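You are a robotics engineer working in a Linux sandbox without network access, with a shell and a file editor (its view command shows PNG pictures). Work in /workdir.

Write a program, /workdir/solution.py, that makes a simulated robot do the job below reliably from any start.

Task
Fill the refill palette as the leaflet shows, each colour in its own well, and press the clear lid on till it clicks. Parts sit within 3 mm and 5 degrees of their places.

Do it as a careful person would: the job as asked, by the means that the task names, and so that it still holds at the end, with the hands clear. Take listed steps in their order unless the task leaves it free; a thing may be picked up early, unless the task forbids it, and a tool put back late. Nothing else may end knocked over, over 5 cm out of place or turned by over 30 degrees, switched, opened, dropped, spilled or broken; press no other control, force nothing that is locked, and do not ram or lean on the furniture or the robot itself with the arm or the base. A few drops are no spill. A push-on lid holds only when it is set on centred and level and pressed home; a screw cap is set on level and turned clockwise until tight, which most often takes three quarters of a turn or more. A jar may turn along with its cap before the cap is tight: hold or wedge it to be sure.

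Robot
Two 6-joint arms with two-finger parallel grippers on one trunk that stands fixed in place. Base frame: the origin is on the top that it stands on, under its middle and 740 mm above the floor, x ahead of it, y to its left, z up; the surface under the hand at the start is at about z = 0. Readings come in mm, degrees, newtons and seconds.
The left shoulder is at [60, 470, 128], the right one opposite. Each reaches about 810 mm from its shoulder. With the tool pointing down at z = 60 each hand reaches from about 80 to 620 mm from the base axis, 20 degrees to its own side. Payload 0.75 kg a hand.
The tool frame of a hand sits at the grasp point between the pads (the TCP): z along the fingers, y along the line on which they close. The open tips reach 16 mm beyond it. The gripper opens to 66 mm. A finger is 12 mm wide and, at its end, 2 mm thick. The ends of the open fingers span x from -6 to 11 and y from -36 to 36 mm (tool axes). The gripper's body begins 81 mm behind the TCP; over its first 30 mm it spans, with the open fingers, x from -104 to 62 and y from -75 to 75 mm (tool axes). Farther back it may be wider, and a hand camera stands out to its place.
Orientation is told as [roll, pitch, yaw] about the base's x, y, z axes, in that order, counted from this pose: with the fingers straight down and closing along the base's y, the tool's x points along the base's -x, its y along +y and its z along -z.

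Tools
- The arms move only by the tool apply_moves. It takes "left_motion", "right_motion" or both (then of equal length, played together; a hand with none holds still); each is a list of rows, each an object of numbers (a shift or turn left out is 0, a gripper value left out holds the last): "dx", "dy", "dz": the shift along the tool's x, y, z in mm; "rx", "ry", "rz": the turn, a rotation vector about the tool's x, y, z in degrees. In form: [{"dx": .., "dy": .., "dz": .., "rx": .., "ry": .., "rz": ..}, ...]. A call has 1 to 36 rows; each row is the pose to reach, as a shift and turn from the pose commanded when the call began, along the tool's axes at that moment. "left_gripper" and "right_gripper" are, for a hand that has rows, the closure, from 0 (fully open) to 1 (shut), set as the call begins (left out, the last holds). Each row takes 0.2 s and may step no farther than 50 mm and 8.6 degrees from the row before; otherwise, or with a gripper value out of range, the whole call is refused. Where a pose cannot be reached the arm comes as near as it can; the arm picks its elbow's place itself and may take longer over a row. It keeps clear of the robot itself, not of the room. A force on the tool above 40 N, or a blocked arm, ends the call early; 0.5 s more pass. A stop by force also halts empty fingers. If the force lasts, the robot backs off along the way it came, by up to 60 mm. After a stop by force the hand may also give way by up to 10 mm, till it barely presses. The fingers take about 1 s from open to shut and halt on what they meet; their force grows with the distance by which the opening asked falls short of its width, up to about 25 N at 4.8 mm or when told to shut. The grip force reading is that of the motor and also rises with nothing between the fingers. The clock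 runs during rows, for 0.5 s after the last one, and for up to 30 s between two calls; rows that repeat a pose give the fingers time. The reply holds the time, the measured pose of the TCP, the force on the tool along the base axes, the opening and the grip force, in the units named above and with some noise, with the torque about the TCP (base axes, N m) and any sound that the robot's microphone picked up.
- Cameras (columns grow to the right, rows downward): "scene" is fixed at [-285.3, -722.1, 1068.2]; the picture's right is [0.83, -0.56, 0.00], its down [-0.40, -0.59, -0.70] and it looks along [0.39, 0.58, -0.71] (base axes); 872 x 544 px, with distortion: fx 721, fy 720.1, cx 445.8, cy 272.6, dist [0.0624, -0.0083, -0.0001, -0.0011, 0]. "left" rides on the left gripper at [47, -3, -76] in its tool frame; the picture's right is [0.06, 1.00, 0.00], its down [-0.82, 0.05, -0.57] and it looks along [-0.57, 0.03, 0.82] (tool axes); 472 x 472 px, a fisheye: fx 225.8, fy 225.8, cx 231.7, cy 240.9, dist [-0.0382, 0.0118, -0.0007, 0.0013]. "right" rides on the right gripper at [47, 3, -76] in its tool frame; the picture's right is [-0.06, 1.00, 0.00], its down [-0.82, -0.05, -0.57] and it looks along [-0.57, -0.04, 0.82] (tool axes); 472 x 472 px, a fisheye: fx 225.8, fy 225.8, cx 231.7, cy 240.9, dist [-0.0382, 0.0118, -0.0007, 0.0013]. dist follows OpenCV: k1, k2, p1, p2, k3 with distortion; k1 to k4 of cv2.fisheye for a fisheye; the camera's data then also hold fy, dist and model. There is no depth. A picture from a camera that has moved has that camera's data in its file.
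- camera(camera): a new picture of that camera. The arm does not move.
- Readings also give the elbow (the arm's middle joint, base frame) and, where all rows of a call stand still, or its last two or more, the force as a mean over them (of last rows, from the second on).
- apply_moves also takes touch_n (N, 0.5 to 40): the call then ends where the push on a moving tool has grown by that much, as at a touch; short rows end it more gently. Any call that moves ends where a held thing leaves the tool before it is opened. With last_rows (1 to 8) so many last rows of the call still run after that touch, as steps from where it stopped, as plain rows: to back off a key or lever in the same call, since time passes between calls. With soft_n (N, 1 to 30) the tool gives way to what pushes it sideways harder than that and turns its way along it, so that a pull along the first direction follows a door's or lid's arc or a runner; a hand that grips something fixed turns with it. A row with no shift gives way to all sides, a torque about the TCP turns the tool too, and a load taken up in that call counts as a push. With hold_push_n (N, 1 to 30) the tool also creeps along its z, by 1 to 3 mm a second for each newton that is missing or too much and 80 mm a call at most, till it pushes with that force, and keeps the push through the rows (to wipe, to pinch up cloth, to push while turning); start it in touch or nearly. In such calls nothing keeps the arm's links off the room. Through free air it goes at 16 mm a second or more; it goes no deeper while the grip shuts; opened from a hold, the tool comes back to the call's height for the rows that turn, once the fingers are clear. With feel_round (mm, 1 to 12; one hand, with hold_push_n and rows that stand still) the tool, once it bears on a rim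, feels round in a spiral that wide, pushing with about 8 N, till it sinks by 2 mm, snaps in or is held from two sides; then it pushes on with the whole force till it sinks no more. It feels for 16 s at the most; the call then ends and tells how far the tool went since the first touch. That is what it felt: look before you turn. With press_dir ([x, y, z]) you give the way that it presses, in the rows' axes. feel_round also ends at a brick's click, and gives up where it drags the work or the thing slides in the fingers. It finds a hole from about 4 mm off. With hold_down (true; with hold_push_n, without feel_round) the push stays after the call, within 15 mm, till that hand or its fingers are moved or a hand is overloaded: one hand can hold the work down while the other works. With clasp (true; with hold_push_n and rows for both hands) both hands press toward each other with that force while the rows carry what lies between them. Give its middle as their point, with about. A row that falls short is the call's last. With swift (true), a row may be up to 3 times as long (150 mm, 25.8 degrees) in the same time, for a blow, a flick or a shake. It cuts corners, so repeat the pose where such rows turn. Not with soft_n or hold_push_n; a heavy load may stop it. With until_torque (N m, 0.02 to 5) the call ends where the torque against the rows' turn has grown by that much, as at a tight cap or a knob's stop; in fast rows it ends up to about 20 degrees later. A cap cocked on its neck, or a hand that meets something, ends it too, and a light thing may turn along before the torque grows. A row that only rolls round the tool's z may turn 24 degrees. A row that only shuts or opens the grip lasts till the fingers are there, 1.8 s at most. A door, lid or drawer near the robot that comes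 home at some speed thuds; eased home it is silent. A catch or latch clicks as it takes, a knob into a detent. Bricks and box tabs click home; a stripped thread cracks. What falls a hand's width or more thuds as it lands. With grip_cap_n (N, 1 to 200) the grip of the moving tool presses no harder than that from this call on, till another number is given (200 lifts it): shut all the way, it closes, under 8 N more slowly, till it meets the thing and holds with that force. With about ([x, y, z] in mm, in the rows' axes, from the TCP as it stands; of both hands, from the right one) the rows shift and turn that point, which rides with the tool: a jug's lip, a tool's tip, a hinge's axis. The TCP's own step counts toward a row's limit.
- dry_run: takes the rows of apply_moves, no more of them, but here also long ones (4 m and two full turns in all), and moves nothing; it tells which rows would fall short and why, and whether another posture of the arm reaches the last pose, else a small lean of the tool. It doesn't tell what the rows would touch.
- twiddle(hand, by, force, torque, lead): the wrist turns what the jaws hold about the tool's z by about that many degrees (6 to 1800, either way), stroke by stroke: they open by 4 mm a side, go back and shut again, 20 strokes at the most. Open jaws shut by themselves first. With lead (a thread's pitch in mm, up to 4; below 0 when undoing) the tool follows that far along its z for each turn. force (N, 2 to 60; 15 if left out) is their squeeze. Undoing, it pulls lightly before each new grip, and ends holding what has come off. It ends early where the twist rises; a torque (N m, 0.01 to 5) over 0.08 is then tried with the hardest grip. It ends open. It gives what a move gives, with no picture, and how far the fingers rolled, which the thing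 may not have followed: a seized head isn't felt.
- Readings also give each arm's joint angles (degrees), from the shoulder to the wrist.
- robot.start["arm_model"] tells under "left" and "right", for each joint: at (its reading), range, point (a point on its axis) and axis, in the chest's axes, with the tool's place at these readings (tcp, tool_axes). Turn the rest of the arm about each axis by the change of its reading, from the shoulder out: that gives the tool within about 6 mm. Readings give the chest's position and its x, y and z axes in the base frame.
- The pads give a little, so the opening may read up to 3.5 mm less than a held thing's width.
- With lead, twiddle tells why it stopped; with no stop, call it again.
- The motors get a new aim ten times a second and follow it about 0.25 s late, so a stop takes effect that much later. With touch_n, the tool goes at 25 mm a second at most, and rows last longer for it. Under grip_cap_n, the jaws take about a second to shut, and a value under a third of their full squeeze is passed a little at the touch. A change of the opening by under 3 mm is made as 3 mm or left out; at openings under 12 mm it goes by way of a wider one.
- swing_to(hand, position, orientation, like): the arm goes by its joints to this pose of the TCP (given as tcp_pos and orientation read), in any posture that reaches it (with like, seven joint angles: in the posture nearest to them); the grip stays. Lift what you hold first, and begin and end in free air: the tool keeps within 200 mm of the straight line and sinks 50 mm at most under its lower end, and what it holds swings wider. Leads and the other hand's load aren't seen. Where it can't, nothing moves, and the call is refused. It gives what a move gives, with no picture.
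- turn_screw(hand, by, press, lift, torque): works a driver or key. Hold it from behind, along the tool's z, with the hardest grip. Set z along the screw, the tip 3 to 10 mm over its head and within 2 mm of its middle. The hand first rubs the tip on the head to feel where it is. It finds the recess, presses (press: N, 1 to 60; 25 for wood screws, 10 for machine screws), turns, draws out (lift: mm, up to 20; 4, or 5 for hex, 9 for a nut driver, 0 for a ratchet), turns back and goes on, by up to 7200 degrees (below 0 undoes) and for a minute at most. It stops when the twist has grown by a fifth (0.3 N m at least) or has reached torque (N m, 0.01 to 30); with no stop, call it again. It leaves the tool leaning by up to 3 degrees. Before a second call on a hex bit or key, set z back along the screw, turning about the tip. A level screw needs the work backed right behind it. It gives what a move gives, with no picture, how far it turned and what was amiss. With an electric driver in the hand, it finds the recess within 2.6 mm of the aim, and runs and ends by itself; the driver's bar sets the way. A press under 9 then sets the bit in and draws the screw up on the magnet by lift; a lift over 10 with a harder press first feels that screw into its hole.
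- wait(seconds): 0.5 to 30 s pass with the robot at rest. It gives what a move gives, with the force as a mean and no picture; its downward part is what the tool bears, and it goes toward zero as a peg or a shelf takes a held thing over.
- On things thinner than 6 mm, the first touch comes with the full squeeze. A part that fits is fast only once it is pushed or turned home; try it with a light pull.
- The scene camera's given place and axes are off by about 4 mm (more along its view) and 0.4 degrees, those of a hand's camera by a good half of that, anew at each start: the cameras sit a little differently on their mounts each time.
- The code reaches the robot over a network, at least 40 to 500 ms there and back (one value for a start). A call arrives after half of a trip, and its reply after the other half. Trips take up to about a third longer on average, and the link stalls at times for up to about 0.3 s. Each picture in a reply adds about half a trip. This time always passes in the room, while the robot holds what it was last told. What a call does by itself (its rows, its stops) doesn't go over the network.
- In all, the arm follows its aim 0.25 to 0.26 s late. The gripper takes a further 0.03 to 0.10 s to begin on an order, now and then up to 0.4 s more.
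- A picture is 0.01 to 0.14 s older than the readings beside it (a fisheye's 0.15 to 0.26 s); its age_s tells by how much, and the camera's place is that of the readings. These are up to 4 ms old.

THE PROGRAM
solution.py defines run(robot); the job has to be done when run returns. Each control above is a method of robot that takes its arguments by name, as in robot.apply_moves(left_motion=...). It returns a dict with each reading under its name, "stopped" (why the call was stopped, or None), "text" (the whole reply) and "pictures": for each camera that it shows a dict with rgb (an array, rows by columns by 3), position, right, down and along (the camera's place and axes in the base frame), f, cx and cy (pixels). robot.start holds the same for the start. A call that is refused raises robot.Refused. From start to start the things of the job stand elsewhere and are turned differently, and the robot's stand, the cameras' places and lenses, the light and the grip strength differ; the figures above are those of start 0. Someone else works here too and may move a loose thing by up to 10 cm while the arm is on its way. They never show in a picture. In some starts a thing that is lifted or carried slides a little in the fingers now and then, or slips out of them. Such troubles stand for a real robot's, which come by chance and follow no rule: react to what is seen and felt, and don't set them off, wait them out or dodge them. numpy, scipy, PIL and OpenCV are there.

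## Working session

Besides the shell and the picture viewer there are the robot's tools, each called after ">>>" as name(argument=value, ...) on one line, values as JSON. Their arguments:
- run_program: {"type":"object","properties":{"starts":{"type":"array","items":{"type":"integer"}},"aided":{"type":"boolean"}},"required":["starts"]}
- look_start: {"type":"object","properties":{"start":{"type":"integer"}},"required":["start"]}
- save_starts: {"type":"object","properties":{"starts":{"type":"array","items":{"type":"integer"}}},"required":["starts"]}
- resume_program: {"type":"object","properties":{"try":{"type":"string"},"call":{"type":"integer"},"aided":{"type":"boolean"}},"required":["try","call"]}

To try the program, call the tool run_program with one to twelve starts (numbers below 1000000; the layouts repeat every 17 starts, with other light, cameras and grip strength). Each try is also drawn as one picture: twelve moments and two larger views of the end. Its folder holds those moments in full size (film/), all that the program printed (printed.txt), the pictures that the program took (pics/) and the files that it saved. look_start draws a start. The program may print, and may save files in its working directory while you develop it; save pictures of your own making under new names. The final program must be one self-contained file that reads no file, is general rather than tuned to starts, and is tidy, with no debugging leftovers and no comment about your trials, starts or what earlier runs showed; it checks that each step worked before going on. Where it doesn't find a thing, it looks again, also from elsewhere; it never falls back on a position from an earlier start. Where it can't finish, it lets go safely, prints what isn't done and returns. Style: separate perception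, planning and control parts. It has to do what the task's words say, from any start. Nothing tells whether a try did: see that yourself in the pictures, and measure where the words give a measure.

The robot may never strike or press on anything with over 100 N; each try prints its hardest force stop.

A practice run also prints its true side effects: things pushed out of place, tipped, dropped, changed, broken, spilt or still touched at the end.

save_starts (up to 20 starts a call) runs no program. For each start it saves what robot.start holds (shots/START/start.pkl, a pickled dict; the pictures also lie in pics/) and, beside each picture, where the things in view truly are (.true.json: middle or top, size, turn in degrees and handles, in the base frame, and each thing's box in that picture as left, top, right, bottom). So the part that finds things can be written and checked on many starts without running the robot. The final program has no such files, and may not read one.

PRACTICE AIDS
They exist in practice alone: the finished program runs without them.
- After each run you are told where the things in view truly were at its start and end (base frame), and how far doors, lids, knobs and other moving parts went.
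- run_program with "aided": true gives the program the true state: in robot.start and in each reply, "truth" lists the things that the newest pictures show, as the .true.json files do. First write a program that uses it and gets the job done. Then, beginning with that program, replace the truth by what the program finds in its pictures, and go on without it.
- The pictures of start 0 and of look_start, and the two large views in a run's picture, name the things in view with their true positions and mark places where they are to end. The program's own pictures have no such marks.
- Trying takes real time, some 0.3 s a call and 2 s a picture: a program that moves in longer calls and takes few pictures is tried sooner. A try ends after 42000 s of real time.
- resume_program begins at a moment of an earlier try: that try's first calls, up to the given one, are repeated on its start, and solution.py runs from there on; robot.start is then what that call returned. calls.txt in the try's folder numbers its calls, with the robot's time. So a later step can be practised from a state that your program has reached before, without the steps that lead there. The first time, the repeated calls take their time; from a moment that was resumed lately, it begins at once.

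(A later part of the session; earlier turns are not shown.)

>>> run_program(starts=[100,101,102,103,104,105,106,107,108,109,110,111], aided=true)

```text
start 100: the program ran to its end; ended at 501 s after 360 calls; force stops 0; side effects: none; picture: runs/021_start100/film.png
truly, at the start (base frame, mm): refill palette middle [248.0, 39.0, 7.0], turned -78.0 degrees; cream eyeshadow refill middle [80.0, 260.0, 6.0], turned 146.0 degrees; gold eyeshadow refill middle [283.0, 213.0, 10.0], turned -90.0 degrees; brown eyeshadow refill middle [283.0, 357.0, 10.0], turned -90.0 degrees; teal eyeshadow refill middle [63.0, 164.0, 6.0], turned -152.0 degrees; purple eyeshadow refill middle [229.0, 357.0, 10.0], turned -90.0 degrees; black eyeshadow refill middle [283.0, 309.0, 10.0], turned -90.0 degrees; pink blusher refill middle [342.0, 245.0, 10.0], turned -86.0 degrees; orange blusher refill middle [342.0, 325.0, 10.0], turned -95.0 degrees; double-ended brush middle [66.0, -214.0, 6.0], turned 44.0 degrees; mini lip gloss middle [212.0, -275.0, 10.0], turned -85.0 degrees; clear palette lid middle [314.0, -216.0, 28.0], turned -90.0 degrees; lit mirror middle [475.0, -542.0, 105.0], turned -90.0 degrees; blue plug middle [350.0, -536.0, 5.0], turned -90.0 degrees; purple pyjama top middle [528.0, -353.0, 44.0], its own corners (two of the hem, then the upper outer ends) [[622.0, -345.0, 4.0], [518.0, -371.0, 2.0], [609.0, -224.0, 12.0], [597.0, -412.0, 1.0]], the middle of its top edge [418.0, -321.0, 4.0], 12% lying open; blue plug middle [349.0, -604.0, 5.0], turned -90.0 degrees
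truly, at the end (base frame, mm): refill palette middle [248.0, 39.0, 7.0], turned -78.0 degrees; cream eyeshadow refill middle [270.0, 109.0, 14.0], turned -72.0 degrees; gold eyeshadow refill middle [279.0, 70.0, 14.0], turned -89.0 degrees; brown eyeshadow refill middle [287.0, 31.0, 14.0], turned -149.0 degrees; teal eyeshadow refill middle [228.0, 101.0, 14.0], turned -71.0 degrees; purple eyeshadow refill middle [236.0, 61.0, 14.0], turned -10.0 degrees; black eyeshadow refill middle [244.0, 22.0, 14.0], turned 112.0 degrees; pink blusher refill middle [295.0, -12.0, 14.0], turned -78.0 degrees; orange blusher refill middle [253.0, -20.0, 14.0], turned -78.0 degrees; double-ended brush middle [199.0, 59.0, 16.0], turned 101.0 degrees; mini lip gloss middle [215.0, -22.0, 16.0], turned 102.0 degrees; clear palette lid middle [248.0, 39.0, 27.0], turned -78.0 degrees; blue plug middle [350.0, -536.0, 5.0], turned -90.0 degrees; lit mirror middle [475.0, -542.0, 105.0], turned -90.0 degrees; blue plug middle [349.0, -604.0, 5.0], turned -90.0 degrees; blue lead middle [246.0, -570.0, 2.0]
The palette is filled and its lid is on.
calls 361 pics 89 real 660 cpu 23

start 101: the program ran to its end; ended at 537 s after 331 calls; force stops 0; side effects: none; picture: runs/021_start101/film.png
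truly, at the start (base frame, mm): refill palette middle [278.0, 50.0, 7.0], turned -96.0 degrees; cream eyeshadow refill middle [66.0, 234.0, 6.0], turned -24.0 degrees; gold eyeshadow refill middle [283.0, 213.0, 10.0], turned -90.0 degrees; brown eyeshadow refill middle [283.0, 357.0, 10.0], turned -90.0 degrees; teal eyeshadow refill middle [141.0, 176.0, 6.0], turned -32.0 degrees; purple eyeshadow refill middle [229.0, 357.0, 10.0], turned -90.0 degrees; black eyeshadow refill middle [283.0, 309.0, 10.0], turned -90.0 degrees; pink blusher refill middle [342.0, 245.0, 10.0], turned -86.0 degrees; orange blusher refill middle [342.0, 325.0, 10.0], turned -95.0 degrees; double-ended brush middle [208.0, -168.0, 10.0], turned -90.0 degrees; mini lip gloss middle [94.0, -76.0, 6.0], turned -96.0 degrees; clear palette lid middle [310.0, -210.0, 28.0], turned -90.0 degrees; palette leaflet middle [511.0, 46.0, 133.0], turned -90.0 degrees; lid tray middle [280.0, -210.0, 13.0], turned -90.0 degrees; green eyeshadow refill middle [229.0, 309.0, 10.0], turned -90.0 degrees; refill tray middle [285.0, 285.0, 7.0], turned -90.0 degrees
truly, at the end (base frame, mm): refill palette middle [277.0, 50.0, 7.0], turned -96.0 degrees; cream eyeshadow refill middle [320.0, 111.0, 14.0], turned 101.0 degrees; gold eyeshadow refill middle [316.0, 72.0, 14.0], turned -84.0 degrees; brown eyeshadow refill middle [312.0, 32.0, 14.0], turned -145.0 degrees; teal eyeshadow refill middle [277.0, 116.0, 14.0], turned 72.0 degrees; purple eyeshadow refill middle [273.0, 76.0, 14.0], turned -6.0 degrees; black eyeshadow refill middle [269.0, 36.0, 14.0], turned 94.0 degrees; pink blusher refill middle [307.0, -12.0, 14.0], turned -96.0 degrees; orange blusher refill middle [265.0, -8.0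, 14.0], turned -96.0 degrees; double-ended brush middle [237.0, 85.0, 16.0], turned -96.0 degrees; mini lip gloss middle [228.0, 3.0, 16.0], turned 84.0 degrees; clear palette lid middle [277.0, 50.0, 27.0], turned -96.0 degrees; blue plug middle [351.0, -536.0, 5.0], turned -90.0 degrees; lit mirror middle [475.0, -542.0, 105.0], turned -90.0 degrees; blue lead middle [246.0, -570.0, 2.0]; blue plug middle [349.0, -604.0, 5.0], turned -90.0 degrees
The palette is filled and its lid is on.
calls 332 pics 88 real 675 cpu 25

start 102: the program ran to its end; ended at 728 s after 496 calls; force stops 0; side effects: none; picture: runs/021_start102/film.png
truly, at the start (base frame, mm): refill palette middle [299.0, -2.0, 7.0], turned -6.0 degrees; cream eyeshadow refill middle [134.0, 176.0, 6.0], turned 171.0 degrees; gold eyeshadow refill middle [283.0, 213.0, 10.0], turned -90.0 degrees; brown eyeshadow refill middle [283.0, 357.0, 10.0], turned -90.0 degrees; teal eyeshadow refill middle [117.0, 225.0, 6.0], turned 18.0 degrees; purple eyeshadow refill middle [229.0, 357.0, 10.0], turned -90.0 degrees; black eyeshadow refill middle [283.0, 309.0, 10.0], turned -90.0 degrees; pink blusher refill middle [342.0, 245.0, 10.0], turned -86.0 degrees; orange blusher refill middle [342.0, 325.0, 10.0], turned -95.0 degrees; double-ended brush middle [93.0, -104.0, 6.0], turned 38.0 degrees; mini lip gloss middle [214.0, -268.0, 10.0], turned -84.0 degrees; clear palette lid middle [314.0, -208.0, 28.0], turned -89.0 degrees; palette leaflet middle [515.0, 60.0, 133.0], turned -90.0 degrees; lid tray middle [284.0, -208.0, 13.0], turned -89.0 degrees; refill tray middle [285.0, 285.0, 7.0], turned -90.0 degrees; green eyeshadow refill middle [229.0, 309.0, 10.0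], turned -90.0 degrees
truly, at the end (base frame, mm): refill palette middle [299.0, -1.0, 7.0], turned -6.0 degrees; cream eyeshadow refill middle [238.0, 41.0, 14.0], turned 45.0 degrees; gold eyeshadow refill middle [278.0, 37.0, 14.0], turned -95.0 degrees; brown eyeshadow refill middle [318.0, 32.0, 14.0], turned -137.0 degrees; teal eyeshadow refill middle [233.0, -1.0, 14.0], turned 132.0 degrees; purple eyeshadow refill middle [273.0, -6.0, 14.0], turned -177.0 degrees; black eyeshadow refill middle [313.0, -10.0, 14.0], turned 24.0 degrees; pink blusher refill middle [361.0, 28.0, 14.0], turned 173.0 degrees; orange blusher refill middle [357.0, -15.0, 14.0], turned 173.0 degrees; double-ended brush middle [263.0, -41.0, 16.0], turned 174.0 degrees; mini lip gloss middle [345.0, -51.0, 16.0], turned -6.0 degrees; clear palette lid middle [299.0, -1.0, 27.0], turned -6.0 degrees; blue plug middle [350.0, -536.0, 5.0], turned -90.0 degrees; lit mirror middle [475.0, -542.0, 105.0], turned -90.0 degrees; blue lead middle [246.0, -570.0, 2.0]; blue plug middle [349.0, -604.0, 5.0], turned -90.0 degrees
Setback with the brush: it doesn't go in.
The palette is filled and its lid is on.
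calls 497 pics 122 real 988 cpu 38

start 103: the program ran to its end; ended at 522 s after 337 calls; force stops 0; side effects: none; picture: runs/021_start103/film.png
truly, at the start (base frame, mm): refill palette middle [252.0, 33.0, 7.0], turned -76.0 degrees; cream eyeshadow refill middle [66.0, 191.0, 6.0], turned 16.0 degrees; gold eyeshadow refill middle [283.0, 217.0, 10.0], turned -94.0 degrees; brown eyeshadow refill middle [292.0, 361.0, 10.0], turned -94.0 degrees; teal eyeshadow refill middle [83.0, 315.0, 6.0], turned -10.0 degrees; purple eyeshadow refill middle [239.0, 364.0, 10.0], turned -94.0 degrees; black eyeshadow refill middle [289.0, 313.0, 10.0], turned -94.0 degrees; pink blusher refill middle [344.0, 245.0, 10.0], turned -90.0 degrees; orange blusher refill middle [349.0, 325.0, 10.0], turned -99.0 degrees; double-ended brush middle [121.0, -162.0, 6.0], turned 6.0 degrees; mini lip gloss middle [208.0, -226.0, 10.0], turned -3.0 degrees; clear palette lid middle [310.0, -210.0, 28.0], turned -90.0 degrees; palette leaflet middle [520.0, 62.0, 133.0], turned -88.0 degrees; lid tray middle [280.0, -210.0, 13.0], turned -90.0 degrees; green eyeshadow refill middle [235.0, 317.0, 10.0], turned -94.0 degrees; refill tray middle [290.0, 289.0, 7.0], turned -94.0 degrees
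truly, at the end (base frame, mm): refill palette middle [252.0, 33.0, 7.0], turned -76.0 degrees; cream eyeshadow refill middle [271.0, 105.0, 14.0], turned 160.0 degrees; gold eyeshadow refill middle [281.0, 66.0, 14.0], turned -89.0 degrees; brown eyeshadow refill middle [291.0, 27.0, 14.0], turned -150.0 degrees; teal eyeshadow refill middle [230.0, 94.0, 14.0], turned -146.0 degrees; purple eyeshadow refill middle [239.0, 56.0, 14.0], turned -11.0 degrees; black eyeshadow refill middle [249.0, 16.0, 14.0], turned 71.0 degrees; pink blusher refill middle [301.0, -16.0, 14.0], turned -76.0 degrees; orange blusher refill middle [260.0, -26.0, 14.0], turned -76.0 degrees; double-ended brush middle [202.0, 53.0, 16.0], turned 105.0 degrees; mini lip gloss middle [222.0, -29.0, 16.0], turned 104.0 degrees; clear palette lid middle [252.0, 33.0, 27.0], turned -76.0 degrees; blue plug middle [351.0, -536.0, 5.0], turned -90.0 degrees; lit mirror middle [475.0, -542.0, 105.0], turned -90.0 degrees; blue plug middle [349.0, -604.0, 5.0], turned -90.0 degrees; blue lead middle [246.0, -570.0, 2.0]
The palette is filled and its lid is on.
calls 338 pics 89 real 669 cpu 27

start 104: the program ran to its end; ended at 554 s after 371 calls; force stops 0; side effects: none; picture: runs/021_start104/film.png
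truly, at the start (base frame, mm): refill palette middle [256.0, 63.0, 7.0], turned -152.0 degrees; cream eyeshadow refill middle [141.0, 303.0, 6.0], turned -16.0 degrees; gold eyeshadow refill middle [283.0, 213.0, 10.0], turned -90.0 degrees; brown eyeshadow refill middle [283.0, 357.0, 10.0], turned -90.0 degrees; teal eyeshadow refill middle [71.0, 199.0, 6.0], turned 121.0 degrees; purple eyeshadow refill middle [229.0, 357.0, 10.0], turned -90.0 degrees; black eyeshadow refill middle [283.0, 309.0, 10.0], turned -90.0 degrees; pink blusher refill middle [342.0, 245.0, 10.0], turned -86.0 degrees; orange blusher refill middle [342.0, 325.0, 10.0], turned -95.0 degrees; double-ended brush middle [102.0, -70.0, 6.0], turned -16.0 degrees; mini lip gloss middle [215.0, -149.0, 10.0], turned -82.0 degrees; clear palette lid middle [310.0, -210.0, 28.0], turned -90.0 degrees; lit mirror middle [475.0, -542.0, 105.0], turned -90.0 degrees; blue plug middle [350.0, -536.0, 5.0], turned -90.0 degrees; purple pyjama top middle [528.0, -353.0, 44.0], its own corners (two of the hem, then the upper outer ends) [[622.0, -345.0, 4.0], [518.0, -371.0, 2.0], [609.0, -224.0, 12.0], [597.0, -412.0, 1.0]], the middle of its top edge [418.0, -321.0, 4.0], 12% lying open; blue plug middle [349.0, -604.0, 5.0], turned -90.0 degrees
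truly, at the end (base frame, mm): refill palette middle [256.0, 63.0, 7.0], turned -151.0 degrees; cream eyeshadow refill middle [330.0, 63.0, 14.0], turned -7.0 degrees; gold eyeshadow refill middle [295.0, 44.0, 14.0], turned -81.0 degrees; brown eyeshadow refill middle [260.0, 25.0, 14.0], turned -101.0 degrees; teal eyeshadow refill middle [309.0, 100.0, 14.0], turned -130.0 degrees; purple eyeshadow refill middle [274.0, 82.0, 14.0], turned -66.0 degrees; black eyeshadow refill middle [239.0, 62.0, 14.0], turned 99.0 degrees; pink blusher refill middle [221.0, 4.0, 14.0], turned 29.0 degrees; orange blusher refill middle [200.0, 41.0, 14.0], turned -151.0 degrees; double-ended brush middle [261.0, 117.0, 16.0], turned 29.0 degrees; mini lip gloss middle [189.0, 77.0, 16.0], turned -151.0 degrees; clear palette lid middle [256.0, 63.0, 27.0], turned -151.0 degrees; blue plug middle [350.0, -536.0, 5.0], turned -90.0 degrees; lit mirror middle [475.0, -542.0, 105.0], turned -90.0 degrees; blue lead middle [246.0, -570.0, 2.0]; blue plug middle [349.0, -604.0, 5.0], turned -90.0 degrees
Setback with the cream eyeshadow: it no longer lies where it was seen.
The palette is filled and its lid is on.
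calls 372 pics 96 real 725 cpu 29

start 105: the program ran to its end; ended at 684 s after 466 calls; force stops 0; side effects: none; picture: runs/021_start105/film.png
truly, at the start (base frame, mm): refill palette middle [301.0, 34.0, 7.0], turned 78.0 degrees; cream eyeshadow refill middle [134.0, 180.0, 6.0], turned 66.0 degrees; gold eyeshadow refill middle [283.0, 213.0, 10.0], turned -90.0 degrees; brown eyeshadow refill middle [283.0, 357.0, 10.0], turned -90.0 degrees; teal eyeshadow refill middle [98.0, 256.0, 6.0], turned -58.0 degrees; purple eyeshadow refill middle [229.0, 357.0, 10.0], turned -90.0 degrees; black eyeshadow refill middle [283.0, 309.0, 10.0], turned -90.0 degrees; pink blusher refill middle [342.0, 245.0, 10.0], turned -86.0 degrees; orange blusher refill middle [342.0, 325.0, 10.0], turned -95.0 degrees; double-ended brush middle [89.0, -180.0, 6.0], turned -115.0 degrees; mini lip gloss middle [138.0, -270.0, 6.0], turned 167.0 degrees; clear palette lid middle [315.0, -236.0, 28.0], turned -88.0 degrees; palette leaflet middle [515.0, 60.0, 133.0], turned -90.0 degrees; lid tray middle [285.0, -237.0, 13.0], turned -88.0 degrees; blue eyeshadow refill middle [283.0, 261.0, 10.0], turned -90.0 degrees; refill tray middle [285.0, 285.0, 7.0], turned -90.0 degrees
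truly, at the end (base frame, mm): refill palette middle [300.0, 34.0, 7.0], turned 78.0 degrees; cream eyeshadow refill middle [251.0, -21.0, 14.0], turned 25.0 degrees; gold eyeshadow refill middle [260.0, 18.0, 14.0], turned -117.0 degrees; brown eyeshadow refill middle [268.0, 57.0, 14.0], turned -152.0 degrees; teal eyeshadow refill middle [293.0, -30.0, 14.0], turned 19.0 degrees; purple eyeshadow refill middle [302.0, 8.0, 14.0], turned -108.0 degrees; black eyeshadow refill middle [310.0, 48.0, 14.0], turned 28.0 degrees; pink blusher refill middle [278.0, 100.0, 14.0], turned -12.0 degrees; orange blusher refill middle [320.0, 91.0, 14.0], turned -102.0 degrees; double-ended brush middle [336.0, -7.0, 16.0], turned 77.0 degrees; mini lip gloss middle [354.0, 76.0, 16.0], turned -102.0 degrees; clear palette lid middle [300.0, 34.0, 27.0], turned -102.0 degrees; blue plug middle [350.0, -536.0, 5.0], turned -90.0 degrees; lit mirror middle [475.0, -542.0, 105.0], turned -90.0 degrees; blue plug middle [349.0, -604.0, 5.0], turned -90.0 degrees; blue lead middle [246.0, -570.0, 2.0]
Setback with the gold eyeshadow: it no longer lies where it was seen.
Setback with the purple eyeshadow: it doesn't go in.
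The palette is filled and its lid is on.
calls 467 pics 115 real 909 cpu 29

start 106: the program ran to its end; ended at 532 s after 336 calls; force stops 0; side effects: none; picture: runs/021_start106/film.png
truly, at the start (base frame, mm): refill palette middle [246.0, 44.0, 7.0], turned -72.0 degrees; cream eyeshadow refill middle [62.0, 234.0, 6.0], turned 43.0 degrees; gold eyeshadow refill middle [283.0, 213.0, 10.0], turned -90.0 degrees; brown eyeshadow refill middle [283.0, 357.0, 10.0], turned -90.0 degrees; teal eyeshadow refill middle [144.0, 201.0, 6.0], turned -66.0 degrees; purple eyeshadow refill middle [229.0, 357.0, 10.0], turned -90.0 degrees; black eyeshadow refill middle [283.0, 309.0, 10.0], turned -90.0 degrees; pink blusher refill middle [342.0, 245.0, 10.0], turned -86.0 degrees; orange blusher refill middle [342.0, 325.0, 10.0], turned -95.0 degrees; double-ended brush middle [92.0, -181.0, 6.0], turned -97.0 degrees; mini lip gloss middle [215.0, -270.0, 10.0], turned -84.0 degrees; clear palette lid middle [316.0, -210.0, 28.0], turned -89.0 degrees; lit mirror middle [475.0, -542.0, 105.0], turned -90.0 degrees; blue plug middle [350.0, -536.0, 5.0], turned -90.0 degrees; purple pyjama top middle [528.0, -353.0, 44.0], its own corners (two of the hem, then the upper outer ends) [[622.0, -345.0, 4.0], [518.0, -371.0, 2.0], [609.0, -224.0, 12.0], [597.0, -412.0, 1.0]], the middle of its top edge [418.0, -321.0, 4.0], 12% lying open; blue plug middle [349.0, -604.0, 5.0], turned -90.0 degrees
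truly, at the end (base frame, mm): refill palette middle [246.0, 44.0, 7.0], turned -72.0 degrees; cream eyeshadow refill middle [261.0, 117.0, 14.0], turned -170.0 degrees; gold eyeshadow refill middle [272.0, 79.0, 14.0], turned -103.0 degrees; brown eyeshadow refill middle [285.0, 41.0, 14.0], turned -124.0 degrees; teal eyeshadow refill middle [220.0, 104.0, 14.0], turned 1.0 degrees; purple eyeshadow refill middle [232.0, 65.0, 14.0], turned 58.0 degrees; black eyeshadow refill middle [244.0, 28.0, 14.0], turned -23.0 degrees; pink blusher refill middle [298.0, -1.0, 14.0], turned -72.0 degrees; orange blusher refill middle [258.0, -14.0, 14.0], turned -72.0 degrees; double-ended brush middle [195.0, 59.0, 16.0], turned -72.0 degrees; mini lip gloss middle [220.0, -19.0, 16.0], turned 107.0 degrees; clear palette lid middle [246.0, 44.0, 27.0], turned -72.0 degrees; blue plug middle [350.0, -536.0, 5.0], turned -90.0 degrees; lit mirror middle [475.0, -542.0, 105.0], turned -90.0 degrees; blue lead middle [246.0, -570.0, 2.0]; blue plug middle [349.0, -604.0, 5.0], turned -90.0 degrees
The palette is filled and its lid is on.
calls 337 pics 87 real 662 cpu 24

start 107: the program ran to its end; ended at 805 s after 541 calls; force stops 0; side effects: none; picture: runs/021_start107/film.png
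truly, at the start (base frame, mm): refill palette middle [303.0, 16.0, 7.0], turned 10.0 degrees; cream eyeshadow refill middle [83.0, 243.0, 6.0], turned 66.0 degrees; gold eyeshadow refill middle [283.0, 213.0, 10.0], turned -90.0 degrees; brown eyeshadow refill middle [283.0, 357.0, 10.0], turned -90.0 degrees; teal eyeshadow refill middle [98.0, 176.0, 6.0], turned -96.0 degrees; purple eyeshadow refill middle [229.0, 357.0, 10.0], turned -90.0 degrees; black eyeshadow refill middle [283.0, 309.0, 10.0], turned -90.0 degrees; pink blusher refill middle [342.0, 245.0, 10.0], turned -86.0 degrees; orange blusher refill middle [342.0, 325.0, 10.0], turned -95.0 degrees; double-ended brush middle [97.0, -115.0, 6.0], turned -58.0 degrees; mini lip gloss middle [121.0, -207.0, 6.0], turned 62.0 degrees; clear palette lid middle [310.0, -210.0, 28.0], turned -90.0 degrees; palette leaflet middle [517.0, 69.0, 133.0], turned -89.0 degrees; lid tray middle [280.0, -210.0, 13.0], turned -90.0 degrees; blue eyeshadow refill middle [283.0, 261.0, 10.0], turned -90.0 degrees; refill tray middle [285.0, 285.0, 7.0], turned -90.0 degrees
truly, at the end (base frame, mm): refill palette middle [302.0, 18.0, 7.0], turned 10.0 degrees; cream eyeshadow refill middle [232.0, 41.0, 14.0], turned -45.0 degrees; gold eyeshadow refill middle [271.0, 49.0, 14.0], turned -100.0 degrees; brown eyeshadow refill middle [311.0, 55.0, 14.0], turned 159.0 degrees; teal eyeshadow refill middle [240.0, -1.0, 14.0], turned 33.0 degrees; purple eyeshadow refill middle [279.0, 6.0, 14.0], turned -180.0 degrees; black eyeshadow refill middle [318.0, 13.0, 14.0], turned 79.0 degrees; pink blusher refill middle [353.0, 64.0, 14.0], turned -79.0 degrees; orange blusher refill middle [362.0, 21.0, 14.0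], turned -80.0 degrees; double-ended brush middle [280.0, -32.0, 16.0], turned -169.0 degrees; mini lip gloss middle [362.0, -16.0, 16.0], turned 10.0 degrees; clear palette lid middle [302.0, 18.0, 27.0], turned -169.0 degrees; blue plug middle [351.0, -536.0, 5.0], turned -90.0 degrees; lit mirror middle [475.0, -542.0, 105.0], turned -90.0 degrees; blue plug middle [349.0, -604.0, 5.0], turned -90.0 degrees; blue lead middle [246.0, -570.0, 2.0]
Setback with the lip gloss: it doesn't lie flat in its well.
Setback with the lip gloss: it doesn't lie flat in its well.
The palette is filled and its lid is on.
calls 542 pics 132 real 1054 cpu 37

start 108: the program ran to its end; ended at 465 s after 324 calls; force stops 0; side effects: none; picture: runs/021_start108/film.png
truly, at the start (base frame, mm): refill palette middle [294.0, 65.0, 7.0], turned -93.0 degrees; cream eyeshadow refill middle [69.0, 333.0, 6.0], turned -91.0 degrees; gold eyeshadow refill middle [283.0, 213.0, 10.0], turned -90.0 degrees; brown eyeshadow refill middle [283.0, 357.0, 10.0], turned -90.0 degrees; teal eyeshadow refill middle [145.0, 240.0, 6.0], turned 171.0 degrees; purple eyeshadow refill middle [229.0, 357.0, 10.0], turned -90.0 degrees; black eyeshadow refill middle [283.0, 309.0, 10.0], turned -90.0 degrees; pink blusher refill middle [342.0, 245.0, 10.0], turned -86.0 degrees; orange blusher refill middle [342.0, 325.0, 10.0], turned -95.0 degrees; double-ended brush middle [117.0, -79.0, 6.0], turned 30.0 degrees; mini lip gloss middle [190.0, -265.0, 10.0], turned 97.0 degrees; clear palette lid middle [310.0, -218.0, 28.0], turned -87.0 degrees; lit mirror middle [475.0, -542.0, 105.0], turned -90.0 degrees; blue plug middle [350.0, -536.0, 5.0], turned -90.0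 degrees; purple pyjama top middle [528.0, -353.0, 44.0], its own corners (two of the hem, then the upper outer ends) [[622.0, -345.0, 4.0], [518.0, -371.0, 2.0], [609.0, -224.0, 12.0], [597.0, -412.0, 1.0]], the middle of its top edge [418.0, -321.0, 4.0], 12% lying open; blue plug middle [349.0, -604.0, 5.0], turned -90.0 degrees
truly, at the end (base frame, mm): refill palette middle [293.0, 65.0, 7.0], turned -93.0 degrees; cream eyeshadow refill middle [332.0, 128.0, 14.0], turned 37.0 degrees; gold eyeshadow refill middle [330.0, 88.0, 14.0], turned -82.0 degrees; brown eyeshadow refill middle [328.0, 49.0, 14.0], turned -142.0 degrees; teal eyeshadow refill middle [289.0, 130.0, 14.0], turned -81.0 degrees; purple eyeshadow refill middle [287.0, 90.0, 14.0], turned -3.0 degrees; black eyeshadow refill middle [285.0, 50.0, 14.0], turned 58.0 degrees; pink blusher refill middle [325.0, 5.0, 14.0], turned -3.0 degrees; orange blusher refill middle [282.0, 7.0, 14.0], turned -93.0 degrees; double-ended brush middle [250.0, 98.0, 16.0], turned 87.0 degrees; mini lip gloss middle [246.0, 15.0, 16.0], turned 87.0 degrees; clear palette lid middle [293.0, 65.0, 27.0], turned 87.0 degrees; blue plug middle [350.0, -536.0, 5.0], turned -90.0 degrees; lit mirror middle [475.0, -542.0, 105.0], turned -90.0 degrees; blue lead middle [246.0, -570.0, 2.0]; blue plug middle [349.0, -604.0, 5.0], turned -90.0 degrees
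The palette is filled and its lid is on.
calls 325 pics 87 real 590 cpu 23

start 109: the program ran to its end; ended at 572 s after 401 calls; force stops 0; side effects: none; picture: runs/021_start109/film.png
truly, at the start (base frame, mm): refill palette middle [252.0, 48.0, 7.0], turned -109.0 degrees; cream eyeshadow refill middle [111.0, 329.0, 6.0], turned -127.0 degrees; gold eyeshadow refill middle [289.0, 214.0, 10.0], turned -89.0 degrees; brown eyeshadow refill middle [285.0, 358.0, 10.0], turned -89.0 degrees; teal eyeshadow refill middle [138.0, 224.0, 6.0], turned 41.0 degrees; purple eyeshadow refill middle [232.0, 357.0, 10.0], turned -89.0 degrees; black eyeshadow refill middle [287.0, 310.0, 10.0], turned -89.0 degrees; pink blusher refill middle [347.0, 247.0, 10.0], turned -85.0 degrees; orange blusher refill middle [345.0, 327.0, 10.0], turned -94.0 degrees; double-ended brush middle [208.0, -168.0, 10.0], turned -90.0 degrees; mini lip gloss middle [82.0, -193.0, 6.0], turned -166.0 degrees; clear palette lid middle [310.0, -210.0, 28.0], turned -90.0 degrees; lit mirror middle [475.0, -542.0, 105.0], turned -90.0 degrees; blue plug middle [350.0, -536.0, 5.0], turned -90.0 degrees; purple pyjama top middle [528.0, -353.0, 44.0], its own corners (two of the hem, then the upper outer ends) [[622.0, -345.0, 4.0], [518.0, -371.0, 2.0], [609.0, -224.0, 12.0], [597.0, -412.0, 1.0]], the middle of its top edge [418.0, -321.0, 4.0], 12% lying open; blue plug middle [349.0, -604.0, 5.0], turned -90.0 degrees
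truly, at the end (base frame, mm): refill palette middle [251.0, 50.0, 7.0], turned -108.0 degrees; cream eyeshadow refill middle [306.0, 100.0, 14.0], turned -15.0 degrees; gold eyeshadow refill middle [293.0, 62.0, 14.0], turned -98.0 degrees; brown eyeshadow refill middle [280.0, 25.0, 14.0], turned -157.0 degrees; teal eyeshadow refill middle [265.0, 114.0, 14.0], turned 132.0 degrees; purple eyeshadow refill middle [252.0, 76.0, 14.0], turned -16.0 degrees; black eyeshadow refill middle [240.0, 38.0, 14.0], turned 83.0 degrees; pink blusher refill middle [267.0, -17.0, 14.0], turned -108.0 degrees; orange blusher refill middle [226.0, -4.0, 14.0], turned -108.0 degrees; double-ended brush middle [218.0, 92.0, 16.0], turned -108.0 degrees; mini lip gloss middle [194.0, 14.0, 16.0], turned -108.0 degrees; clear palette lid middle [251.0, 50.0, 27.0], turned -108.0 degrees; blue plug middle [350.0, -536.0, 5.0], turned -90.0 degrees; lit mirror middle [475.0, -542.0, 105.0], turned -90.0 degrees; blue plug middle [349.0, -604.0, 5.0], turned -90.0 degrees; blue lead middle [246.0, -570.0, 2.0]
The palette is filled and its lid is on.
calls 402 pics 102 real 778 cpu 26

start 110: the program ran to its end; ended at 683 s after 507 calls; force stops 0; side effects: none; picture: runs/021_start110/film.png
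truly, at the start (base frame, mm): refill palette middle [287.0, 23.0, 7.0], turned -87.0 degrees; cream eyeshadow refill middle [99.0, 304.0, 6.0], turned 121.0 degrees; gold eyeshadow refill middle [283.0, 213.0, 10.0], turned -90.0 degrees; brown eyeshadow refill middle [283.0, 357.0, 10.0], turned -90.0 degrees; teal eyeshadow refill middle [87.0, 203.0, 6.0], turned 135.0 degrees; purple eyeshadow refill middle [229.0, 357.0, 10.0], turned -90.0 degrees; black eyeshadow refill middle [283.0, 309.0, 10.0], turned -90.0 degrees; pink blusher refill middle [342.0, 245.0, 10.0], turned -86.0 degrees; orange blusher refill middle [342.0, 325.0, 10.0], turned -95.0 degrees; double-ended brush middle [102.0, -183.0, 6.0], turned 116.0 degrees; mini lip gloss middle [182.0, -66.0, 6.0], turned -83.0 degrees; clear palette lid middle [315.0, -220.0, 28.0], turned -88.0 degrees; lit mirror middle [475.0, -542.0, 105.0], turned -90.0 degrees; blue plug middle [350.0, -536.0, 5.0], turned -90.0 degrees; purple pyjama top middle [528.0, -353.0, 44.0], its own corners (two of the hem, then the upper outer ends) [[622.0, -345.0, 4.0], [518.0, -371.0, 2.0], [609.0, -224.0, 12.0], [597.0, -412.0, 1.0]], the middle of its top edge [418.0, -321.0, 4.0], 12% lying open; blue plug middle [349.0, -604.0, 5.0], turned -90.0 degrees
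truly, at the end (base frame, mm): refill palette middle [285.0, 24.0, 7.0], turned -87.0 degrees; cream eyeshadow refill middle [318.0, 91.0, 14.0], turned -105.0 degrees; gold eyeshadow refill middle [319.0, 51.0, 14.0], turned -98.0 degrees; brown eyeshadow refill middle [322.0, 12.0, 14.0], turned -158.0 degrees; teal eyeshadow refill middle [275.0, 88.0, 14.0], turned -153.0 degrees; purple eyeshadow refill middle [276.0, 49.0, 14.0], turned -26.0 degrees; black eyeshadow refill middle [279.0, 9.0, 14.0], turned 62.0 degrees; pink blusher refill middle [324.0, -33.0, 14.0], turned 3.0 degrees; orange blusher refill middle [281.0, -35.0, 14.0], turned 3.0 degrees; double-ended brush middle [240.0, 54.0, 16.0], turned -87.0 degrees; mini lip gloss middle [244.0, -30.0, 16.0], turned 93.0 degrees; clear palette lid middle [285.0, 24.0, 27.0], turned -87.0 degrees; blue plug middle [350.0, -536.0, 5.0], turned -90.0 degrees; lit mirror middle [475.0, -542.0, 105.0], turned -90.0 degrees; blue plug middle [349.0, -604.0, 5.0], turned -90.0 degrees; blue lead middle [246.0, -570.0, 2.0]
Setback with the purple eyeshadow: it doesn't go in.
The palette is filled and its lid is on.
calls 508 pics 117 real 955 cpu 28

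start 111: the program ran to its end; ended at 526 s after 350 calls; force stops 0; side effects: none; picture: runs/021_start111/film.png
truly, at the start (base frame, mm): refill palette middle [322.0, 46.0, 7.0], turned -94.0 degrees; cream eyeshadow refill middle [106.0, 183.0, 6.0], turned -63.0 degrees; gold eyeshadow refill middle [287.0, 211.0, 10.0], turned -93.0 degrees; brown eyeshadow refill middle [296.0, 355.0, 10.0], turned -93.0 degrees; teal eyeshadow refill middle [133.0, 270.0, 6.0], turned 167.0 degrees; purple eyeshadow refill middle [242.0, 358.0, 10.0], turned -93.0 degrees; black eyeshadow refill middle [293.0, 307.0, 10.0], turned -93.0 degrees; pink blusher refill middle [348.0, 240.0, 10.0], turned -89.0 degrees; orange blusher refill middle [353.0, 320.0, 10.0], turned -98.0 degrees; double-ended brush middle [102.0, -152.0, 6.0], turned 143.0 degrees; mini lip gloss middle [208.0, -268.0, 10.0], turned -85.0 degrees; clear palette lid middle [310.0, -210.0, 28.0], turned -90.0 degrees; palette leaflet middle [515.0, 60.0, 133.0], turned -90.0 degrees; lid tray middle [280.0, -210.0, 13.0], turned -90.0 degrees; refill tray middle [294.0, 283.0, 7.0], turned -93.0 degrees; green eyeshadow refill middle [239.0, 310.0, 10.0], turned -93.0 degrees
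truly, at the end (base frame, mm): refill palette middle [321.0, 47.0, 7.0], turned -94.0 degrees; cream eyeshadow refill middle [361.0, 109.0, 14.0], turned 5.0 degrees; gold eyeshadow refill middle [358.0, 69.0, 14.0], turned -87.0 degrees; brown eyeshadow refill middle [355.0, 29.0, 14.0], turned -147.0 degrees; teal eyeshadow refill middle [318.0, 112.0, 14.0], turned -66.0 degrees; purple eyeshadow refill middle [316.0, 72.0, 14.0], turned -8.0 degrees; black eyeshadow refill middle [313.0, 32.0, 14.0], turned 54.0 degrees; pink blusher refill middle [352.0, -15.0, 14.0], turned -94.0 degrees; orange blusher refill middle [309.0, -11.0, 14.0], turned -94.0 degrees; double-ended brush middle [279.0, 80.0, 16.0], turned -93.0 degrees; mini lip gloss middle [273.0, -2.0, 16.0], turned -94.0 degrees; clear palette lid middle [321.0, 47.0, 27.0], turned 86.0 degrees; blue plug middle [350.0, -536.0, 5.0], turned -90.0 degrees; lit mirror middle [475.0, -542.0, 105.0], turned -90.0 degrees; blue lead middle [246.0, -570.0, 2.0]; blue plug middle [349.0, -604.0, 5.0], turned -90.0 degrees
The palette is filled and its lid is on.
calls 351 pics 90 real 666 cpu 26
```

```bash
cd /workdir && ls runs/021_start102 runs/021_start102/film | head -30; du -sh runs; df -h . | tail -1; python3 dev/y6.py $(ls runs | grep ^021) | cut -c1-175
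```

```text
runs/021_start102:
calls.txt
film
film.png
log.pkl
pics
printed.txt
solution.py

runs/021_start102/film:
00_0s.png
01_23s.png
02_70s.png
03_98s.png
04_138s.png
05_179s.png
06_249s.png
07_310s.png
08_428s.png
09_528s.png
10_691s.png
11_728s.png
3.1G	runs
/dev/vda        252G  4.7G   77G   6% /
start100 157 purple e ok true [  1.   -0.2  14.  -22.    0. ] est [ 0.9 -0.5 10.1] nudge [0. 0.] yaw 160 [1.  2.6] [2, 3]
start100 256 orange b MISS true [ 1.1  1.4 19.   0.   0. ] est [ 0.4  0.4 13. ] nudge [0. 0.] yaw 0 [2.5] [4]
start102 78 gold eye MISS true [ 0.   0.6 19.   1.   1. ] est [-0.5  0.5 13. ] nudge [0. 0.] yaw 160 [2.5] [4]
start102 290 orange b ok true [ 0.1 -0.9 14.  -1.   0. ] est [ 0.1 -0.3 11.5] nudge [0. 0.] yaw 0 [0.1 3.1] [1, 2]
start102 316 brush MISS true [-0.6  0.5 20.   0.   0. ] est [-0.2  0.2 12.6] nudge [0. 0.] yaw -180 [2.] [3]
start102 332 brush MISS true [-0.5 -0.5 20.  -1.   0. ] est [ 0.6 -1.  13.7] nudge [-0.  0.] yaw -180 [3.2] [3]
start102 354 brush MISS true [ 0.5 -0.4 20.  -1.   1. ] est [ 1.5 -0.7 14.5] nudge [0.7 0.7] yaw -180 [3.9] [4]
start102 366 brush MISS true [-1.4 -1.6 21.   0.   1. ] est [-0.2 -2.  15.5] nudge [-0.7 -0.7] yaw -180 [3.5] [3]
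start102 378 brush MISS true [-0.4 -1.5 20.  -1.   0. ] est [ 0.7 -0.7 14.4] nudge [ 0.7 -0.7] yaw -180 [3.9] [3]
start102 387 brush MISS true [-1.6  0.4 20.   0.   0. ] est [-0.9  0.1 13.9] nudge [-0.7  0.7] yaw -180 [3.4] [4]
start103 175 black ey MISS true [  1.    0.9  21.  -33.    2. ] est [ 0.7  0.7 14.6] nudge [0. 0.] yaw -40 [2.5] [3]
start103 185 black ey ok true [ -0.2   0.2  14.  -33.    0. ] est [-0.9  0.5 10.2] nudge [0. 0.] yaw -40 [-0.2  2.7] [4, 2]
start104 46 cream ey MISS true [ -0.3  -1.3  19.  -35.    1. ] est [-0.2 -0.7 13.4] nudge [0. 0.] yaw 100 [3.] [3]
start104 153 teal eye ok true [ 0.4 -1.7 14.  22.   0. ] est [ 1.1 -0.4 10.4] nudge [ 0. -0.] yaw -180 [0.4 2.8] [1, 3]
start104 296 brush MISS true [-1.8  1.4 20.   1.   0. ] est [-0.4  2.3 16.4] nudge [ 0. -0.] yaw -180 [5.8] [3]
start105 170 purple e MISS true [-1.  -0.6 18.  -7.   9. ] est [ 0.8  0.3 14.2] nudge [0. 0.] yaw -160 [3.7] [6]
start105 183 purple e MISS true [-1.  -0.6 18.  -7.  11. ] est [ 0.7  0.2 13.8] nudge [0. 0.] yaw -160 [3.3] [3]
start105 196 purple e MISS true [-1.  -0.6 18.  -7.  11. ] est [ 1.2  0.4 13.8] nudge [0.7 0.7] yaw -160 [3.3] [5]
start105 208 purple e MISS true [ -2.2   0.2  19.  -27.   12. ] est [-0.3 -0.3 14.4] nudge [-0.7 -0.7] yaw -180 [3.8] [4]
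start105 222 purple e MISS true [ -0.2   0.6  18.  -27.   12. ] est [ 1.  -0.1 12.8] nudge [ 0.7 -0.7] yaw -180 [2.3] [3]
start105 233 purple e MISS true [ -2.2   0.2  18.  -27.   13. ] est [ 0.6 -0.3 14.2] nudge [-0.7  0.7] yaw -180 [3.7] [3]
start105 263 purple e MISS true [-1.  -0.6 20.  -5.   0. ] est [ 0.  -0.2 14. ] nudge [ 0. -0.] yaw -160 [3.4] [4]
start105 308 black ey ok true [ 0.8  0.1 14.  40.   0. ] est [-0.4  0.8 10.2] nudge [ 0. -0.] yaw -40 [1.1 2.7] [5, 3]
start107 241 orange b ok true [-0.4 -0.3 14.   0.   0. ] est [ 0.9 -0.9 13.6] nudge [0. 0.] yaw 90 [1.3 5.8] [3, 2]
start107 354 lip glos MISS true [ 0.2  0.3 19.   0.   3. ] est [-0.6  0.6 14.7] nudge [-0.  0.] yaw 0 [2.7] [4]
start107 368 lip glos MISS true [ 2.2 -0.1 18.   0.   4. ] est [ 1.   0.6 14.4] nudge [0. 0.] yaw 0 [3.9] [3]
start107 377 lip glos MISS true [ 1.  -0.9 18.   0.   4. ] est [ 0.3 -0.4 13.4] nudge [0.7 0.7] yaw 0 [2.9] [3]
start107 387 lip glos MISS true [-1.  -0.5 17.  -1.   2. ] est [-1.4 -0.3 12.9] nudge [-0.7 -0.7] yaw 0 [2.4] [3]
start107 405 lip glos MISS true [ 1.  -0.9 18.   0.   4. ] est [ 0.1 -0.4 14.6] nudge [ 0.7 -0.7] yaw 0 [4.1] [4]
start107 457 lip glos MISS true [ 3.3  0.7 18.   0.   4. ] est [ 1.3  0.3 14.5] nudge [-0.  0.] yaw 0 [4.] [4]
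start107 473 lip glos MISS true [ 0.2  0.3 17.   0.   3. ] est [-0.8  0.6 13.3] nudge [0. 0.] yaw 0 [2.7] [3]
start107 485 lip glos MISS true [ 3.2 -0.2 18.   0.   4. ] est [ 1.7  0.2 14.7] nudge [0.7 0.7] yaw 0 [4.1] [3]
start108 148 purple e ok true [-0.7 -0.4 14.   0.   0. ] est [ 0.1 -0.4 10.3] nudge [0. 0.] yaw -180 [0.5 2.8] [3, 3]
start109 177 black ey MISS true [ -0.8  -1.   19.  -28.    0. ] est [-0.5 -0.8 13.1] nudge [-0.  0.] yaw -40 [2.6] [3]
start109 193 black ey MISS true [ -0.8  -1.   17.  -28.    1. ] est [-0.9 -0.1 12.4] nudge [ 0. -0.] yaw -40 [1.8] [4]
start109 203 black ey ok true [-0.2  0.2 14.  11.   0. ] est [-2.3 -0.8 11.9] nudge [0.7 0.7] yaw 0 [1.4 4.4] [9, 2]
start109 324 lip glos MISS true [-0.8 -0.3 18.   0.   1. ] est [ 0.1 -0.2 13.8] nudge [0. 0.] yaw -180 [3.3] [3]
start109 336 lip glos MISS true [-1.1  0.6 17.   0.   1. ] est [-0.2  0.1 12.5] nudge [-0.  0.] yaw -180 [2.] [4]
start109 351 lip glos MISS true [-2.1  0.3 20.   0.   1. ] est [-0.5  0.5 17. ] nudge [0.7 0.7] yaw -180 [6.5] [3]
start110 151 purple e MISS true [ -0.4   0.3  18.  -24.    1. ] est [ 0.8  0.  13.1] nudge [-0. -0.] yaw 160 [2.6] [3]
start110 161 purple e MISS true [-0.4  0.3 16.  -4.   1. ] est [ 1.1  0.3 12.8] nudge [-0.  0.] yaw -180 [2.1] [11]
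start110 180 purple e MISS true [-0.4 -0.7 15.  -5.   1. ] est [ 1.4 -0.4 12.9] nudge [0.7 0.7] yaw -180 [2.4] [6]
start110 200 purple e MISS true [ 0.6 -0.7 16.  -7.  10. ] est [ 3.2  0.5 15.1] nudge [-0.7 -0.7] yaw -180 [4.6] [7]
start110 218 purple e MISS true [-0.4 -0.7 17.  -8.  11. ] est [ 2.9 -0.3 14.2] nudge [ 0.7 -0.7] yaw -180 [3.7] [5]
start110 234 purple e MISS true [-1.4  0.4 18.  -7.  15. ] est [ 1.7 -0.2 14.9] nudge [-0.7  0.7] yaw -180 [4.4] [5]
start110 267 purple e ok true [ -0.4   0.3  14.  -29.    0. ] est [ 0.1 -0.7 10.1] nudge [0. 0.] yaw 160 [1.2 2.6] [3, 4]
start110 297 black ey MISS true [ -0.3   0.2  19.  -31.    1. ] est [ 0.1 -0.5 13. ] nudge [-0. -0.] yaw -40 [2.5] [3]
start110 344 pink blu MISS true [ 2.1  1.9 20.   0.   1. ] est [ 1.9  1.1 13.7] nudge [0. 0.] yaw 0 [2.9] [3]
start110 362 pink blu MISS true [-1.  0. 22.  0.  1.] est [-0.8 -0.8 15.7] nudge [-0.  0.] yaw 90 [3.3] [3]
start110 372 pink blu ok true [-0. -0. 14.  0.  0.] est [ 0.6 -0.1 10.8] nudge [0.7 0.7] yaw 90 [0.1 3.1] [4, 2]
start111 170 purple e ok true [ 0.4  0.3 14.  -3.   0. ] est [ 0.4  0.  10.2] nudge [-0.  0.] yaw -180 [1.1 2.6] [2, 3]
eyesh 72 miss 19 mean [ 0.02 -0.07 14.    0.35  0.  ] sd [ 0.53  0.54  0.   25.37  0.  ]
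blush 24 miss 3 mean [-0.12 -0.22 14.   -0.12  0.  ] sd [0.33 0.43 0.   0.33 0.  ]
brush 12 miss 7 mean [-0.07  0.   16.    0.17  0.  ] sd [1.21 0.62 0.   0.55 0.  ]
gloss 14 miss 11 mean [-0.04  0.08 16.   -0.07  0.  ] sd [0.79 0.55 0.   0.26 0.  ]
```

```bash
cd /workdir && cat dev/th.py; python3 dev/sm.py 021_start110 135 236 | cut -c1-150 | grep -v settle; python3 dev/th.py 021_start110 135 205 purple | cut -c1-130
```

```text
"""th.py run from to part: truth of a part, the palette, and where the tool believes it is."""
import sys;sys.path.insert(0,'/workdir/dev')
from lib import *
from sm import P
L,N=load(sys.argv[1]);lo,hi=int(sys.argv[2]),int(sys.argv[3]);looks={i:d for i,t,d in N if t=='look'}
for i in range(lo,hi):
    if i in looks:
        rep=L[i][2];t=tru(rep,sys.argv[4]);p=tru(rep,'refill palette');T=looks[i]['tool']
        print(i,'tool',P(T),'op %.1f'%looks[i]['opening'],'part',t and (t['centre'],t['yaw'],t['tilt']),'in tool',t and apply(invert(T),t['centre']).round(1),'pal',p and (p['centre'],p['yaw']))
 136     0 crossing (231.1 358.3 4.4 y0.0 t0.0)
 140   209 sink left -0.4 at [230.3  359.69  10.67] calls 1
 143   212 pick_up purple eyeshadow left held (2.2 0.0 24.0 y-0.0 t0.0) op 24.3 calls 11
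 151     0 line_up (276.8 49.3 7.7 y72.1 t0.0) held (2.2 0.0 23.1 y-0.0 t0.0) calls 8
 154   226 sink left 2.6 at [276.83  48.52  12.84] calls 3
 161   233 line_up (276.5 49.8 7.8 y92.1 t0.1) held (2.6 -0.0 22.2 y-0.0 t0.0) calls 6
 172   246 sink left 2.1 at [276.83  48.73  12.62] calls 11
 180   252 line_up (277.5 49.1 7.9 y92.1 t0.1) held (3.3 0.0 20.4 y-0.0 t0.0) calls 7
 186   260 sink left 2.4 at [276.44  48.33  12.84] calls 6
 200   274 line_up (275.3 51.1 8.1 y92.1 t0.2) held (4.2 0.0 19.3 y-0.0 t0.0) calls 13
 207   282 sink left 4.6 at [276.62  47.18  15.14] calls 7
 218   292 line_up (275.8 49.7 8.0 y92.1 t0.2) held (3.9 0.0 20.3 y-0.0 t0.0) calls 10
 223   298 sink left 3.7 at [276.33  47.6   14.18] calls 5
 234   309 line_up (277.1 51.5 7.9 y92.0 t0.1) held (3.8 0.0 20.4 y-0.0 t0.0) calls 10
136 tool (232.8 357.6 42.4 y-0.1 t0.3) op 35.7 part ([229.0, 357.0, 10.0], -90.0, 0) in tool [ 3.6 -0.7 32.4] pal ([286.0, 24.0, 7
142 tool (233.2 359.8 28.5 y0.3 t0.1) op 24.3 part ([229.0, 358.0, 11.0], -90.0, 0) in tool [ 4.2 -1.8 17.5] pal ([286.0, 24.0, 7.
145 tool (275.7 50.3 58.6 y72.2 t0.1) op 24.7 part ([276.0, 48.0, 40.0], -21.0, 1) in tool [ 2.1 -1.  18.6] pal ([286.0, 24.0, 7.0
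151 tool (278.1 50.4 41.6 y72.2 t1.0) op 24.7 part ([279.0, 48.0, 23.0], -21.0, 2) in tool [ 1.8 -1.4 18.7] pal ([286.0, 24.0, 7.0
155 tool (277.4 50.8 35.9 y72.2 t0.5) op 24.7 part ([278.0, 49.0, 18.0], -21.0, 1) in tool [ 1.4 -1.  17.9] pal ([286.0, 24.0, 7.0
157 tool (276.5 53.4 57.4 y92.3 t0.3) op 24.7 part ([278.0, 51.0, 39.0], -1.0, 1) in tool [ 2.5 -1.4 18.4] pal ([286.0, 24.0, 7.0]
160 tool (277.8 50.4 41.9 y92.0 t0.6) op 24.7 part ([279.0, 48.0, 24.0], -1.0, 2) in tool [ 2.3 -1.1 17.9] pal ([286.0, 24.0, 7.0]
173 tool (276.6 51.2 34.9 y92.1 t0.4) op 24.7 part ([278.0, 49.0, 16.0], -1.0, 1) in tool [ 2.3 -1.2 18.9] pal ([286.0, 24.0, 7.0]
175 tool (275.9 52.6 57.6 y92.2 t0.2) op 24.7 part ([277.0, 50.0, 39.0], -1.0, 2) in tool [ 2.6 -0.9 18.7] pal ([286.0, 24.0, 7.0]
178 tool (277.6 51.1 41.1 y92.1 t0.5) op 24.7 part ([278.0, 49.0, 23.0], -2.0, 3) in tool [ 2.  -0.3 18.1] pal ([286.0, 24.0, 7.0]
187 tool (276.3 51.6 33.2 y91.9 t0.2) op 24.7 part ([277.0, 49.0, 15.0], -2.0, 1) in tool [ 2.6 -0.6 18.2] pal ([286.0, 24.0, 7.0]
189 tool (276.6 53.7 55.3 y92.0 t0.2) op 24.7 part ([278.0, 51.0, 37.0], -2.0, 3) in tool [ 2.7 -1.2 18.3] pal ([286.0, 25.0, 7.0]
196 tool (276.1 53.6 38.5 y92.4 t0.8) op 24.7 part ([277.0, 51.0, 20.0], -2.0, 4) in tool [ 2.4 -0.7 18.5] pal ([286.0, 25.0, 7.0]
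```

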